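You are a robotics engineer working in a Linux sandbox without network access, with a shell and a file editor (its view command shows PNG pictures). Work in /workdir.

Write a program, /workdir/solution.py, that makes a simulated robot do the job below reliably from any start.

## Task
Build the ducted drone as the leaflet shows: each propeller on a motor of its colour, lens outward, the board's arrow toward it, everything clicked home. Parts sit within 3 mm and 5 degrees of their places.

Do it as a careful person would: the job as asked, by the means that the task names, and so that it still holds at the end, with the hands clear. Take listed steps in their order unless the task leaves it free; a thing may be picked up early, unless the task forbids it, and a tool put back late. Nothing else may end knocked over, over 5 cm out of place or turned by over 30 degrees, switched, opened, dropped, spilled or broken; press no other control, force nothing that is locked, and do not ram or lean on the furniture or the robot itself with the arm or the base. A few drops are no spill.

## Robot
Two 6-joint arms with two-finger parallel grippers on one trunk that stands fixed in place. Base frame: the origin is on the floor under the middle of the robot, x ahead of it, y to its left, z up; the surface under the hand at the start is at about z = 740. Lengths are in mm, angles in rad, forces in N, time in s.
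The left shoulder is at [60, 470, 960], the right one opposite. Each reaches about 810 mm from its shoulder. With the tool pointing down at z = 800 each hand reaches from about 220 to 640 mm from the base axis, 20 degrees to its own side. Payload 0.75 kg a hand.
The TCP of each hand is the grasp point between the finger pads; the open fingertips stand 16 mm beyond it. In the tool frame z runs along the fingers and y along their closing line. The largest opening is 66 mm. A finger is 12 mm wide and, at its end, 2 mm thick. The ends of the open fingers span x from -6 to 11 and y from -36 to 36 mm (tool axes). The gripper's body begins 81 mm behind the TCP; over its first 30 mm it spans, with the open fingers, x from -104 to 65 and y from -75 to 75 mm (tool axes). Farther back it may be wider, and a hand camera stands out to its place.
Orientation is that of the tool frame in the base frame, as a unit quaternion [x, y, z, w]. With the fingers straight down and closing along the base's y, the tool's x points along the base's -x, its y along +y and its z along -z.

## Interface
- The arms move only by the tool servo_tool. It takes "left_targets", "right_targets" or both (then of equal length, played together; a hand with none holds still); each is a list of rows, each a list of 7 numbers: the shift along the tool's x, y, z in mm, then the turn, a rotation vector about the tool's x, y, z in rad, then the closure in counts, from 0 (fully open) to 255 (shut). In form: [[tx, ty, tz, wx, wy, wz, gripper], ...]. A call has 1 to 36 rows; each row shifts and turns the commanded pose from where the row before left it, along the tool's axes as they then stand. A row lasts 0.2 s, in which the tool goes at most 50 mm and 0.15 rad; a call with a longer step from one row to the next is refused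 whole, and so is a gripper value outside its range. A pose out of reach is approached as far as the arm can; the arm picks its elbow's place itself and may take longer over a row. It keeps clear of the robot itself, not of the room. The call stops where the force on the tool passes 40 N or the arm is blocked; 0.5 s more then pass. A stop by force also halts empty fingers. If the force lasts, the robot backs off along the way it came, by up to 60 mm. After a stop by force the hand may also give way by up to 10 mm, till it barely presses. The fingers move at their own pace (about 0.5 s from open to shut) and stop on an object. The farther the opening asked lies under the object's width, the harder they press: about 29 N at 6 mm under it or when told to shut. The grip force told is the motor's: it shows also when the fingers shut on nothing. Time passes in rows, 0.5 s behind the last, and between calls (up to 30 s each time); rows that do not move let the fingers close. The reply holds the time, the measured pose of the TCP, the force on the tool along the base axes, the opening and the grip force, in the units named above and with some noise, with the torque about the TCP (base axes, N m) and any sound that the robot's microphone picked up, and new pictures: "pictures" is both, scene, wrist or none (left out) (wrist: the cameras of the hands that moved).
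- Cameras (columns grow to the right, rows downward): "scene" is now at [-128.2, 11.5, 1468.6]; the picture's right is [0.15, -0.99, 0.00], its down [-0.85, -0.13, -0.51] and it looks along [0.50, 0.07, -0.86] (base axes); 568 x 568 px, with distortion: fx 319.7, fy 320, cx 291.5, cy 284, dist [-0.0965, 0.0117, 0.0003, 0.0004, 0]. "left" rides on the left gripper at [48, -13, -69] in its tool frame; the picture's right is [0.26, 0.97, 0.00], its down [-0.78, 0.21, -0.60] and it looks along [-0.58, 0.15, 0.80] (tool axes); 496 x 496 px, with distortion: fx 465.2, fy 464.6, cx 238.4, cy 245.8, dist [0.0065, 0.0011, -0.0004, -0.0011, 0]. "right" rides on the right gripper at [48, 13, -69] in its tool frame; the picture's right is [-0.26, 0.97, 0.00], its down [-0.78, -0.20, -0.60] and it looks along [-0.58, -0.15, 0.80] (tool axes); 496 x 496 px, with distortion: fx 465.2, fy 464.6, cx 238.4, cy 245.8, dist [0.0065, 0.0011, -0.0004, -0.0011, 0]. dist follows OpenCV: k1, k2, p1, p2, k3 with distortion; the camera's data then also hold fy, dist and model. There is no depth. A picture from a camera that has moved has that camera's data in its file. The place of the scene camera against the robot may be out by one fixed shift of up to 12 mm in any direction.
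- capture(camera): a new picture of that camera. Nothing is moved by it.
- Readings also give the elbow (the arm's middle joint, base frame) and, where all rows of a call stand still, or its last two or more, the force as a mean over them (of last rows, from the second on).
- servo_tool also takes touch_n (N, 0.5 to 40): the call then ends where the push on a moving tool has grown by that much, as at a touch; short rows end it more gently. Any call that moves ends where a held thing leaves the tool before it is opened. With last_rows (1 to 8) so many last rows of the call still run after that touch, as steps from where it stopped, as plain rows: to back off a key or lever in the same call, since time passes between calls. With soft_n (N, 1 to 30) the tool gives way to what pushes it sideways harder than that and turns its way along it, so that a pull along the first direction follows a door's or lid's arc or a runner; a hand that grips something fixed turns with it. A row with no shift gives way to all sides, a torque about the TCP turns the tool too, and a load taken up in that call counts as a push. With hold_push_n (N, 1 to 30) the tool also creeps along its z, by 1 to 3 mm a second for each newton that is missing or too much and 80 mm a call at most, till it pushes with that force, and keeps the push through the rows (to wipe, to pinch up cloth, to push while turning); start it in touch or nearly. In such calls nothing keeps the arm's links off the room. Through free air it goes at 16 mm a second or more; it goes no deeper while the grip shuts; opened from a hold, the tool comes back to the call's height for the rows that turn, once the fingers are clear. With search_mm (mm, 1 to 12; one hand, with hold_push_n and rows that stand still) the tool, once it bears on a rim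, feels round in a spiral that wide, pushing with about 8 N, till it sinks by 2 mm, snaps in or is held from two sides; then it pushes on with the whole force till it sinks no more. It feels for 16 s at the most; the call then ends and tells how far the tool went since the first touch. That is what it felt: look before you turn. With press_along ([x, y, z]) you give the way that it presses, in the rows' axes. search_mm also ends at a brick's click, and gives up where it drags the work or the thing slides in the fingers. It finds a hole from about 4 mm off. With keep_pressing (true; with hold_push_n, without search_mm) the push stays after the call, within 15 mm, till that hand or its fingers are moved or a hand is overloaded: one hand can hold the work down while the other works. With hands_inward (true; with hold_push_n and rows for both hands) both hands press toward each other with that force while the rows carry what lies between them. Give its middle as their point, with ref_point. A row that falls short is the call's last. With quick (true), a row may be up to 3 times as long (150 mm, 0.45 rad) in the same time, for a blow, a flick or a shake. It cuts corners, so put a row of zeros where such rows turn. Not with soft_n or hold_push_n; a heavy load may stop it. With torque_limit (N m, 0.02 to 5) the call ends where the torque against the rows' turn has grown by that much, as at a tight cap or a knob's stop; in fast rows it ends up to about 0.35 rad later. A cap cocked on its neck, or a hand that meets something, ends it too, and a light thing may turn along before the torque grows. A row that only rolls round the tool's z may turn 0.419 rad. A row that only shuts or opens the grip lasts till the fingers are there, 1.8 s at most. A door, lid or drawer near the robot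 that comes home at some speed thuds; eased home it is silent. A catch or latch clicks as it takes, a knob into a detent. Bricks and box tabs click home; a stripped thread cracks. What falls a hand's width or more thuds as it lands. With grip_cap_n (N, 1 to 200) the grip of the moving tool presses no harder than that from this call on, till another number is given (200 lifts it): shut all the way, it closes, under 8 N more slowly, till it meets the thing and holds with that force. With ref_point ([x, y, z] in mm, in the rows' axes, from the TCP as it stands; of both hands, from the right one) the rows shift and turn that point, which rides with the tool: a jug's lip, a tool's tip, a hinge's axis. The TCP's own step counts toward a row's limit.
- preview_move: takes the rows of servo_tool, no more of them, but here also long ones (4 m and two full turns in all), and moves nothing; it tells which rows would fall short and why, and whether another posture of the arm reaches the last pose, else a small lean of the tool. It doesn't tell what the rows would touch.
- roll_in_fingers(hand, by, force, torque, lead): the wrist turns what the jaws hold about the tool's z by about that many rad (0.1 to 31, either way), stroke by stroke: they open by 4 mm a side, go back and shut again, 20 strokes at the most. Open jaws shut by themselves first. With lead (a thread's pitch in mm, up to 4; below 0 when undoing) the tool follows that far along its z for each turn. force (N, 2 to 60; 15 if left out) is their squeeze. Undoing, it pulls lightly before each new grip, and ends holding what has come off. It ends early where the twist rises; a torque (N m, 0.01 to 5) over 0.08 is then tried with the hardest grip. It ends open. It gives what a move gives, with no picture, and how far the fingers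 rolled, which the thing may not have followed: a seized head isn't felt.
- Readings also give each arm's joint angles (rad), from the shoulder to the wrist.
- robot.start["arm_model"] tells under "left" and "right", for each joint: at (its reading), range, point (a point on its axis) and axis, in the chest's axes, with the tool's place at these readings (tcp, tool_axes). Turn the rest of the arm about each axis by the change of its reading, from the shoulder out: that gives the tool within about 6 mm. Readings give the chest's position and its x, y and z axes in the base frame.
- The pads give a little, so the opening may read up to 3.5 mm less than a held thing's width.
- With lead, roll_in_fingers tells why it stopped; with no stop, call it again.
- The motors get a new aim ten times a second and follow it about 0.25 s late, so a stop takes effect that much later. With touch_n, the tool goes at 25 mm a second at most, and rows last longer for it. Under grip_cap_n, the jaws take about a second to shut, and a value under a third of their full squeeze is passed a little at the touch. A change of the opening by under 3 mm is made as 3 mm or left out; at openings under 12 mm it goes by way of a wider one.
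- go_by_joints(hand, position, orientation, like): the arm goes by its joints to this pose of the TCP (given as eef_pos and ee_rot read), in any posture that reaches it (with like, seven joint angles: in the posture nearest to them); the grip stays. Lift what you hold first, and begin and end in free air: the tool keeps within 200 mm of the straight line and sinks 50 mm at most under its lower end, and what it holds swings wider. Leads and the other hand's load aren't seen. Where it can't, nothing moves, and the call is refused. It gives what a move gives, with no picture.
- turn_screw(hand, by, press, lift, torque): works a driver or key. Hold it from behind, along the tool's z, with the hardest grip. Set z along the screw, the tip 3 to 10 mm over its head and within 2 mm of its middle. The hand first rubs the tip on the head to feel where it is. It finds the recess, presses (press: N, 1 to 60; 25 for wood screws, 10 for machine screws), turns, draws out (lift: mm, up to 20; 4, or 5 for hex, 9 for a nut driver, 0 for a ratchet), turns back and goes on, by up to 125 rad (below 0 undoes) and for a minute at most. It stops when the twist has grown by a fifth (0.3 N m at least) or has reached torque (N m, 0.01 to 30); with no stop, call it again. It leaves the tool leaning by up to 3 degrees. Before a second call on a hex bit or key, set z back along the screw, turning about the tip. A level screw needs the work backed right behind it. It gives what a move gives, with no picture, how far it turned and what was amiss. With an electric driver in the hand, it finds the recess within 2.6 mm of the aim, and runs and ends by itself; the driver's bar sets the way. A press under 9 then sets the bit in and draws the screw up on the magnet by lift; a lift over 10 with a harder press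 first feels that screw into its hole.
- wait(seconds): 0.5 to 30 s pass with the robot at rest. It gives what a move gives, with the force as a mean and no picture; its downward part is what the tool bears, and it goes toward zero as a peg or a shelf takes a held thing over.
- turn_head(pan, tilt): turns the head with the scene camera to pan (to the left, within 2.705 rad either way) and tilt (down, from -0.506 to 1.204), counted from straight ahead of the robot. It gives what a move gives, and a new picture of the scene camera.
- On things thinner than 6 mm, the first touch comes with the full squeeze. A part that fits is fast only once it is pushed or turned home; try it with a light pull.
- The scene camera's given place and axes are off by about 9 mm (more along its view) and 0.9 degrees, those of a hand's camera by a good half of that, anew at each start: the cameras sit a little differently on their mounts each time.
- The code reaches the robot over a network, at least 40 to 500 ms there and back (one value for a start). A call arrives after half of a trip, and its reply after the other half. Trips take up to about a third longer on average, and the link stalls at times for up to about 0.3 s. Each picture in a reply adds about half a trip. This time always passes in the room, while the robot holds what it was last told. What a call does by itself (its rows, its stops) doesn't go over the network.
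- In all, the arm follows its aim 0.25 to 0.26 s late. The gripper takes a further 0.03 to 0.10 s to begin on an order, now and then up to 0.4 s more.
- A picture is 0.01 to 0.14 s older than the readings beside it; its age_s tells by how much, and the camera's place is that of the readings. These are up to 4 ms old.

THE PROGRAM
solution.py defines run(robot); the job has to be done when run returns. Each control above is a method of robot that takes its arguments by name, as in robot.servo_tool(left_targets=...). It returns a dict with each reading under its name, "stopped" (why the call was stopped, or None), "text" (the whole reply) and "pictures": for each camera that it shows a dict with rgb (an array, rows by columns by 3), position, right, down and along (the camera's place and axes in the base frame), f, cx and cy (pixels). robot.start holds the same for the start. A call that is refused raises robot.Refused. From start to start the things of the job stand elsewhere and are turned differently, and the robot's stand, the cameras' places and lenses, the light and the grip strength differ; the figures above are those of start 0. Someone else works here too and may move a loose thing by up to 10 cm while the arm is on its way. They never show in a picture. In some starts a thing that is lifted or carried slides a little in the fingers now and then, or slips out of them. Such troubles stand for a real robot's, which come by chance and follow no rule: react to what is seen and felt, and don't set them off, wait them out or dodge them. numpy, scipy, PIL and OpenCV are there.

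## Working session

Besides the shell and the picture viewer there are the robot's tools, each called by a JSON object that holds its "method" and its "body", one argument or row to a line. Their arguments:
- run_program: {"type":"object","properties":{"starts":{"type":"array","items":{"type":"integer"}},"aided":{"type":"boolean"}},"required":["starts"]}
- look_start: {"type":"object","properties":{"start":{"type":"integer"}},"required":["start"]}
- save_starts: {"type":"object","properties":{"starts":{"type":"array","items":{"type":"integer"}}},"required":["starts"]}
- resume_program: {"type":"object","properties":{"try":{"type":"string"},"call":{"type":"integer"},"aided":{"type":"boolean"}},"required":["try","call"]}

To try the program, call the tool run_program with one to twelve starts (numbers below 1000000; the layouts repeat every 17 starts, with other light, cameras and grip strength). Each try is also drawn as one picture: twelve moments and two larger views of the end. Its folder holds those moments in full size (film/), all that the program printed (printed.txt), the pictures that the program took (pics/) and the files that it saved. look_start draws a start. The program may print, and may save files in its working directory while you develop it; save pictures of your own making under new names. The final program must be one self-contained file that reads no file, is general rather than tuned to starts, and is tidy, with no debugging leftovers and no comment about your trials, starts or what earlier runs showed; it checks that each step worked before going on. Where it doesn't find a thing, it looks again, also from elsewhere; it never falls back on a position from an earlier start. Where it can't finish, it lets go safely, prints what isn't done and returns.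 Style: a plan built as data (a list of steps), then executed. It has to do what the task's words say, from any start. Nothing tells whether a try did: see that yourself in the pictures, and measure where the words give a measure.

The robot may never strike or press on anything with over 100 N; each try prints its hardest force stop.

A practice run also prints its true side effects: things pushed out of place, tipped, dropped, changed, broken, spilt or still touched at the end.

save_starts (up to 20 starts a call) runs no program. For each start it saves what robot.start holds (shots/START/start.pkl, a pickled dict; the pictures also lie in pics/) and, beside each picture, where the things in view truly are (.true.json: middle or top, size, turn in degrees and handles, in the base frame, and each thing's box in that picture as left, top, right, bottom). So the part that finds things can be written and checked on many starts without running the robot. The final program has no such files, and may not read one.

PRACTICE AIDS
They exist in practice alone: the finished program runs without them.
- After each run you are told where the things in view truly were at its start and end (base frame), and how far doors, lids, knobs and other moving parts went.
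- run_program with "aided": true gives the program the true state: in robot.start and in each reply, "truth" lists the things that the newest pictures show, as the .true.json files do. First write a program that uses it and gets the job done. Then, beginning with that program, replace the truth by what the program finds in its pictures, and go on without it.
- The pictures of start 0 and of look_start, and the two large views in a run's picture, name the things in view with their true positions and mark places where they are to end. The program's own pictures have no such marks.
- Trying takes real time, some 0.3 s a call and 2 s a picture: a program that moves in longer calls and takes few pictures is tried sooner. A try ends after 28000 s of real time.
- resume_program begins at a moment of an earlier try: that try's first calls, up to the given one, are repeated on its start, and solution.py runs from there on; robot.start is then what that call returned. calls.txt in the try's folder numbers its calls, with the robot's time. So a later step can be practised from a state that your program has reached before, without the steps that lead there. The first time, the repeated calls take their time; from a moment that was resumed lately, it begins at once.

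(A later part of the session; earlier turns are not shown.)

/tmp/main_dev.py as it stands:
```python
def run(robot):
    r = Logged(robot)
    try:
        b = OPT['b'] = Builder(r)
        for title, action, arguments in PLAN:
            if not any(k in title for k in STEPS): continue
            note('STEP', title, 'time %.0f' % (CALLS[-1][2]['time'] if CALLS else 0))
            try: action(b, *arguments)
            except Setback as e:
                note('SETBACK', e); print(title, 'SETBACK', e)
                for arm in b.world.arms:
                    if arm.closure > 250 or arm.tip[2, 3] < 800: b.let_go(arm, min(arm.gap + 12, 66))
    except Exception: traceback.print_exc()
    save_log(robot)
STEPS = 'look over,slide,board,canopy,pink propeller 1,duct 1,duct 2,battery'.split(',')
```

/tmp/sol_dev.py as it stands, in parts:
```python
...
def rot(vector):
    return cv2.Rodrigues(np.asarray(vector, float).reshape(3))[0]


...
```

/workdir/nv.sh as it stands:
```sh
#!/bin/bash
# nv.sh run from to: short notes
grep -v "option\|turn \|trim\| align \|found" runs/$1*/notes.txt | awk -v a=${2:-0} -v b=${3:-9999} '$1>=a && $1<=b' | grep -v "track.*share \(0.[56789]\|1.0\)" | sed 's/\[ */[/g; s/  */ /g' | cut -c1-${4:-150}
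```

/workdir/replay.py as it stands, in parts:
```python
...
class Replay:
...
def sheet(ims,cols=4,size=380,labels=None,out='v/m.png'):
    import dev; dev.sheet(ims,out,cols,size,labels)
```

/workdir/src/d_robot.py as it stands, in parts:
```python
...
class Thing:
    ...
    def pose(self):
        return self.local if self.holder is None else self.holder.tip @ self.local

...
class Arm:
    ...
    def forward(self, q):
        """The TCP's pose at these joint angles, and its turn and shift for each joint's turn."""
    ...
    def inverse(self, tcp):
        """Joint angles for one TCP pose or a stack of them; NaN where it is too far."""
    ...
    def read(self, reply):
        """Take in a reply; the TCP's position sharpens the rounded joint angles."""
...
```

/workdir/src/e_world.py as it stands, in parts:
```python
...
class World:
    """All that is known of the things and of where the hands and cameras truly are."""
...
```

```bash
cd /workdir && ./nv.sh 009_start0 18 | head -120
```

```text
 21 STEP fit the flight board time 66
 21 transfer flight board 3.03 right
 26 grip flight board gap 27.50 off [-0.21 0.23 -0.16 1.25 0.37 1.28]
 30 went to 15.00 [-0.01 -0.07 0.05 -0.91 -0.2 15.27] [-4.7 -10.6 0.7]
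 32 aligned [0.28 -0.4 0.03 0.22 -0. 15.19]
 33 went to 8.00 [0.04 -0.08 0.03 -0.45 -0.58 10.48] [0.6 -0.6 8.2]
 34 went to 5.48 [-0.1 0.01 0.04 -0.41 -0.15 6.03] [1.4 1.7 1.5]
 35 went to -1.00 [0.03 -0.04 0.02 0.6 0.89 0.61] [-2.3 -7.6 7.7]
 36 pressed 10 [0.02 0.12 0.06 0.65 0.88 0.54] [3.3 4.6 16.7] tip [0.08 0.25 -0.42] 27.50
 37 pressed 17 [-0.08 0.28 0.02 0.65 0.86 0.51] [6.5 11.7 21.1] tip [0.08 0.25 -0.41] 27.50
 38 pressed 24 [-0.06 0.27 0. 0.69 0.91 0.55] [0.5 -1.1 23.4] tip [0.08 0.25 -0.41] 27.50
 41 left False [0.15 0.11 0.02 0.19 0.19 0.57]
 41 push flight board 2.07 left
 47 pressed 10 [-0.45 -0.29 0.06 0.22 0.14 0.49] [0.7 0.3 17.2] tip [0.15 -2.51 4.9 ] 0.00
 48 pressed 17 [-0.63 -0.36 0.07 0.23 0.18 0.53] [4. -7.1 20.8] tip [0.16 -2.6 4.85] 0.00
 49 pressed 24 [-0.73 -0.41 0.08 0.24 0.18 0.53] [8.8 -13.3 26.5] tip [0.19 -2.69 4.66] 0.00
 50 pressed 30 [-0.82 -0.41 0.09 0.25 0.16 0.51] [7.6 -12.4 32.2] tip [0.3 -2.85 4.68] 0.00
 53 STEP fit the canopy time 145
 53 transfer canopy 2.74 right
 58 grip canopy gap 37.10 off [0.13 -0.09 0.25 -0.41 -0.35 -0.22]
 61 track right canopy share 0.25 hits 82 odd 24.5 blur 0/0 [-0.67 0.05 0.21 -0.62 -0.73 -0.37] (314.3 30.8 788.0) yaw 179.9 tilt 0.7
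 62 went to 15.00 [0.72 -0.02 0.12 0.56 1.31 13.14] [-0.5 -1.3 1.9]
 70 aligned [-0.16 -0.08 0.07 -0.06 -0.08 15.96]
 71 went to 8.00 [0.45 -0.4 -0.36 0.45 3.44 6.9 ] [-3.3 -7.7 1.3]
 72 went to -1.00 [0.08 -0.39 0.01 -0.2 0.02 1.3 ] [-3.3 -8. 3.1]
 73 pressed 10 [-0.19 -0. 0.15 -0.32 -0.52 1.03] [2.1 0.8 16.4] tip [-0.26 -0.03 15.98] 37.10
 74 TEXT heard: snap
 74 pressed 17 [-0.12 0.12 0.13 0.03 0.03 0.06] [6.3 10.9 20.4] tip [-0.26 -0.03 15.98] 37.10
 77 left True [-0.43 0.76 0.11 -0.33 -0. -0.05]
 77 STEP fit pink propeller 1 time 200
 77 transfer pink propeller 1 1.17 right
 81 grip pink propeller 1 gap 8.80 off [-0.43 0.06 0.41 0.44 0.5 -0.86]
 85 went to 11.50 [-0.47 -0.11 -0. -0.52 -0.96 11.5 ] [1.2 2.3 1.3]
 88 aligned [-0.46 -0.09 0.21 -0.42 0.24 9.14]
 89 went to 4.50 [-0.18 -0.81 -0.05 4.12 0.85 6.54] [0.1 -0.9 2.6]
 90 went to 11.50 [0.04 -0.51 -0.03 0.63 0.07 13.21] [3.5 7.3 -3.5]
 90 aligned [0.04 -0.51 -0.03 0.63 0.07 13.21]
 91 went to 4.50 [-0.1 -0.55 -0.44 2.09 -0.59 4.99] [-2.9 -4.2 1.7]
 92 went to -1.00 [-0.22 -0.57 -0.43 2.55 -0.52 5.02] [-2.6 -5.6 11.5]
 93 went to -1.00 [-0.23 -0.65 -0.35 2.45 -0.38 4.91] [1. -1.3 14.1]
 94 went to -1.00 [0. -0.66 -0.32 2.38 -0.35 4.79] [-2.1 -5.4 8.7]
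 95 went to 11.50 [0.07 0.18 0.05 0.27 0.63 11.31] [-0.3 -0.1 -4.1]
 95 aligned [0.07 0.18 0.05 0.27 0.63 11.31]
 96 went to 4.50 [-0.2 0.2 0.1 0.68 -0.14 4.86] [0.8 -0.7 2.2]
 97 went to -1.00 [-0.05 -0.04 0.5 0.79 0.27 1.74] [-0.5 -1.8 7. ]
 98 pressed 10 [-0.07 -0.31 0.63 0.85 0.19 -0.31] [-0.1 -0.4 13.4] tip [-0.83 0.16 3.66] 8.80
 99 TEXT heard: snap
 99 pressed 17 [-0.3 -0.4 0.71 0.47 0.04 -1.23] [1. 4.7 20.6] tip [-0.84 0.17 3.67] 8.80
102 left True [-0.61 -1.23 1.09 0.14 -0.05 -0.11]
102 STEP fit duct 1 time 261
102 transfer duct 1 0.13 left
109 grip duct 1 gap 2.40 off [0.06 0.31 -0.04 0.31 -0.19 1.5 ]
113 went to 26.00 [-0.15 0.02 -0.28 -1.06 -1.76 24.78] [0.6 -2. 2.2]
133 aligned [0.8 -0.5 0.01 0.14 0.38 29.19]
134 went to 19.00 [-0.29 -0.33 0.11 2.59 1.52 20.72] [-2.2 4.7 2.4]
135 went to 26.00 [-0.14 -0.11 0.13 0.13 -0.91 28.33] [4.3 -11. -2.9]
140 aligned [0.73 -0.62 -0.2 0.21 0.66 26.34]
141 went to 19.00 [-0.2 -0.5 0.16 2.52 1.51 20.68] [-2.5 5.4 1.5]
142 went to 26.00 [-0.19 -0.39 0.23 1.73 -1.08 28.17] [1.6 -4.2 -3.4]
147 aligned [0.37 0.2 -0.12 0.07 0.36 24.16]
148 went to 19.00 [-0.11 0.73 0.32 -2.09 1.96 16.67] [-0.9 2.1 2.3]
149 went to -1.00 [0.43 -0.41 -0.06 -0.8 -0.19 1.23] [-1.5 7.3 5.5]
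150 pressed 10 [0.08 -0.97 1.52 -0.25 -1.12 -1.23] [-0.6 2.5 12.1] tip [-11.7 -39.47 13.17] 2.70
153 left False [0.56 -0.15 1.56 0.39 0.07 1.29]
153 push duct 1 0.30 right
158 pressed 10 [0.58 -0.07 1.48 -0.01 0.13 1.02] [2.1 3.4 14.7] tip [0.11 -0.17 13.04] 65.30
159 TEXT heard: snap
159 pressed 17 [0.59 -0.09 1.43 -0.09 0.14 0.91] [2.3 4.4 17.6] tip [0.17 -0.31 12.2 ] 64.60
162 STEP fit duct 2 time 373
162 transfer duct 2 0.11 left
167 grip duct 2 gap 2.40 off [-0.23 0.36 0.33 1.74 -0.31 -0.17]
171 went to 26.00 [0.46 0.34 0.2 -0.51 -0.28 25.49] [-1.1 -0.5 2.7]
171 aligned [0.46 0.34 0.2 -0.51 -0.28 25.49]
172 went to 19.00 [0.05 0.12 0. 0.35 0.32 18.78] [0. -0.5 2.1]
173 went to -1.00 [0.06 -0.24 -0.09 0.29 0.32 1.23] [-1.3 1.2 5.2]
174 pressed 10 [0.09 -0.58 0.1 0.33 -0.01 0.46] [1.5 -3.6 11.6] tip [-10.91 -39.78 13.77] 2.70
177 left False [0.59 -0.42 0.25 0.55 -0.12 0.77]
177 push duct 2 0.01 left
181 pressed 10 [0.26 -0.47 0.17 0.55 -0.17 0.73] [-0.6 1. 14.6] tip [0.69 0.18 13.07] 64.90
182 pressed 17 [0.26 -0.46 0.15 0.49 -0.16 0.71] [3.3 -5.3 19.3] tip [0.44 0.16 12.74] 64.90
183 TEXT heard: snap
183 pressed 24 [0.24 -0.48 0.09 0.41 -0.14 0.53] [4.7 -8. 25.3] tip [0.02 0.33 11.77] 64.30
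186 STEP fit the battery time 434
186 transfer battery 4.58 right
191 grip battery gap 29.20 off [-0.37 -0.01 0.14 0.76 0.29 1.33]
195 went to 11.20 [-0.12 0.07 -0.19 1.03 -0.54 9.68] [1.3 2.4 0.8]
202 aligned [-0.21 0.09 0.21 -0.39 -0.1 10.87]
203 went to 4.20 [-0.06 -0.12 0.35 0.31 -0.05 5.16] [1.5 2.9 8.8]
204 track right battery share 0.49 hits 164 odd 0.7 blur 34/77 [3.67 -0.3 -0.52 -0.07 0.21 -3.86] (311.8 33.4 774.0) yaw -1.0 tilt 3.5
204 went to -1.00 [-0.01 -0.18 0.32 0.33 0.02 4.44] [-0.5 -2.8 8.7]
205 track right battery share 0.47 hits 159 odd 0.7 blur 34/77 [3.54 -0.25 -0.48 0.01 0.18 -3.72] (312.0 33.5 773.3) yaw -1.1 tilt 3.4
205 went to -1.00 [0.02 -0.19 0.21 0.37 0.01 3.92] [1.5 2.4 9.8]
206 track right battery share 0.48 hits 160 odd 0.6 blur 34/77 [3.42 -0.38 -0.49 -0.06 0.2 -3.63] (312.3 33.5 773.0) yaw -1.2 tilt 3.3
206 went to -1.00 [0.09 -0.16 0.18 0.39 0.01 3.67] [0.3 1. 10.8]
207 went to 11.20 [0.32 -0.15 -0.21 0.63 1.21 12.16] [-0.6 -0.9 -3.9]
212 aligned [0. 0.13 0.32 -0.23 0.64 10.55]
213 went to 4.20 [-0.13 0.05 0.01 0.25 -0.19 5.73] [-3.1 -6.3 4.9]
214 track right battery share 0.48 hits 164 odd 0.8 blur 34/77 [3.57 -0.18 -0.46 0.09 0.17 -3.76] (311.7 33.0 773.4) yaw -1.4 tilt 3.6
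214 went to 0.73 [-0.02 -0.03 0.02 0.35 -0.1 3.99] [4.2 6.1 9.4]
215 track right battery share 0.48 hits 159 odd 0.8 blur 34/77 [3.58 0.01 -0.41 0.05 0.18 -3.71] (311.7 33.0 773.3) yaw -1.4 tilt 3.5
215 went to -1.00 [-0. -0.03 0.06 0.31 -0.08 3.86] [-0.2 -1.4 10.3]
216 track right battery share 0.48 hits 163 odd 0.8 blur 34/77 [3.57 0.11 -0.38 0.08 0.17 -3.68] (311.8 33.1 773.1) yaw -1.3 tilt 3.5
216 went to -1.00 [0.01 -0.05 0.04 0.33 -0.05 3.77] [1.1 1.8 11.2]
217 went to 11.20 [-0.04 -0.08 0.01 0.2 1.33 11.7 ] [1.1 2.7 -4.5]
228 aligned [-1.11 0.29 -0.02 -0.05 -0.16 10.69]
229 went to 4.20 [-0.08 -0.11 0.14 0.36 -0.08 8.58] [4.3 10.4 -3.4]
230 went to 3.58 [-0.02 -0. 0.13 0.31 -0.04 6.34] [0.5 1.7 4.4]
231 went to 1.34 [0.09 0.01 0.1 0.36 -0.06 5.29] [0.3 -0.3 7.2]
232 track right battery share 0.47 hits 159 odd 0.8 blur 34/77 [3.95 -0.13 -0.46 -0.13 0.24 -4.12] (310.9 32.6 775.0) yaw -1.6 tilt 4.0
232 went to 0.29 [0.08 0.01 0.12 0.32 -0.05 5.18] [-2.2 -3.9 8.1]
233 went to 11.20 [0.44 -0.33 0.09 1.08 1.5 13.96] [-0.6 -0.8 -4. ]
241 aligned [-0.18 -0.02 0.11 0.25 0.6 10.76]
242 went to 4.20 [-0.17 -0.02 -0.2 0.3 -0.18 6.21] [0.4 2.6 5.9]
243 went to 1.21 [-0.1 -0.07 -0.19 0.34 -0.06 5.35] [0.3 1.2 7.2]
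244 went to 0.35 [-0.11 -0.07 -0.2 0.34 -0.07 4.96] [0.4 0. 9.2]
245 went to -1.00 [-0.06 -0.1 -0.19 0.35 -0.05 4.36] [2.5 1.8 9.4]
245 SETBACK the battery does not go into its seat
```

```bash
cd /workdir && cat > t3.py <<'EOF'
import rp,replay,numpy as np,pickle,sys
out=[]
for name in sys.argv[1:]:
    R=replay.Replay(name); S=rp.load(name); w=S.World(R)
    for arm in w.arms:
        aim=None
        for n,kw,rep in R.calls:
            if not isinstance(rep,dict): continue
            rows=kw.get(arm.side+'_targets')
            if n=='go_by_joints' and kw['hand']==arm.side: aim=S.pose(S.Rotation.from_quat(kw['orientation']).as_matrix(),kw['position']); arm.read(rep); continue
            if rows is None or aim is None: continue
            q0=arm.q; a0=arm.inverse(aim)
            for r in rows: aim=aim@S.pose(S.rot(r[3:6]),r[:3])
            arm.read(rep)
            if rep['stopped']: aim=arm.forward(arm.q)[0]; continue
            out.append(np.r_[q0,a0,arm.q,arm.inverse(aim),arm.force[2],len(rows),arm.side=='left',len(name)])
D=np.array(out); pickle.dump(D,open('/tmp/j.pkl','wb'))
D=D[np.abs(D[:,24])<4.8]; q0,a0,q,a=[1000*D[:,6*i:6*i+6] for i in range(4)]
load=np.sin(D[:,13]+0.2)+0.7*np.sin(D[:,13]+D[:,14])
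import cv2
img=np.full((720,1200,3),255,np.uint8)
for j in range(6):
    ox,oy=200+400*(j%3),180+360*(j//3); cv2.line(img,(ox-190,oy),(ox+190,oy),(200,200,200)); cv2.line(img,(ox,oy-170),(ox,oy+170),(200,200,200))
    for g in range(-30,31,10): cv2.line(img,(ox-4,oy-5*g),(ox+4,oy-5*g),(0,0,0)); cv2.line(img,(ox+5*g,oy-4),(ox+5*g,oy+4),(0,0,0))
    mid=[0,0,8,0,-2,0][j]+(8+10.5*load if j==1 else 0*load)
    want=a[:,j]-q0[:,j]+mid; got=q[:,j]-q0[:,j]
    for x,y,l in zip(want,got,D[:,26]):
        xx=np.clip(x,-36,36); cv2.circle(img,(int(ox+5*xx),int(oy-5*(y-(x-xx)))),2,(0,0,255) if l else (255,0,0),-1)
    cv2.line(img,(ox-170,oy+170),(ox+170,oy-170),(0,200,0)); cv2.putText(img,'joint %d'%j,(ox-180,oy-150),0,0.6,(0,0,0))
cv2.imwrite('v/m.png',img); print(len(D))
EOF
python t3.py 008_start13 009_start0 009_start10
```

```text
512
```

View /workdir/v/m.png

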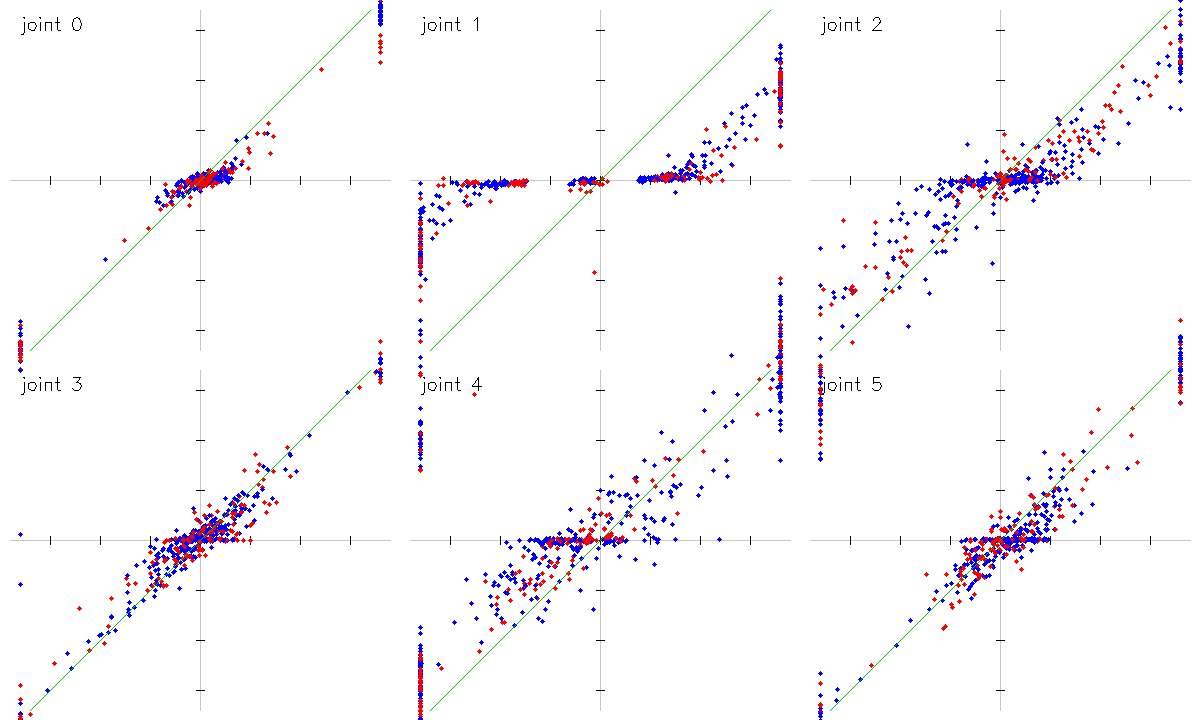

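```bash
cd /workdir && ls -t v | head -30; ls pics | head; ls runs/002_start9/pics runs/005_start1/pics | head -60
```

```text
m.png
m1.png
f.png
a.png
b.png
runs/002_start9/pics:
000_left.json
000_left.png
000_right.json
000_right.png
000_scene.json
000_scene.png

runs/005_start1/pics:
000_left.json
000_left.png
000_right.json
000_right.png
000_scene.json
000_scene.png
003_left.json
003_left.png
006_left.json
006_left.png
007_left.json
007_left.png
009_left.json
009_left.png
010_left.json
010_left.png
011_left.json
011_left.png
013_left.json
013_left.png
014_left.json
014_left.png
015_left.json
015_left.png
017_left.json
017_left.png
018_left.json
018_left.png
021_left.json
021_left.png
022_left.json
022_left.png
025_left.json
025_left.png
027_left.json
027_left.png
030_left.json
030_left.png
033_left.json
033_left.png
034_left.json
034_left.png
037_left.json
037_left.png
040_left.json
040_left.png
042_left.json
042_left.png
045_left.json
045_left.png
046_left.json
```

```bash
cd /workdir && python - <<'EOF'
import cv2,glob,numpy as np,replay
ims=[cv2.imread(f'shots/{s}/pics/000_{c}.png')[:,:,::-1] for s in range(17) for c in ('left',)]
replay.sheet(ims,6,200,list(range(17)))
EOF
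```

```text
(no output)
```

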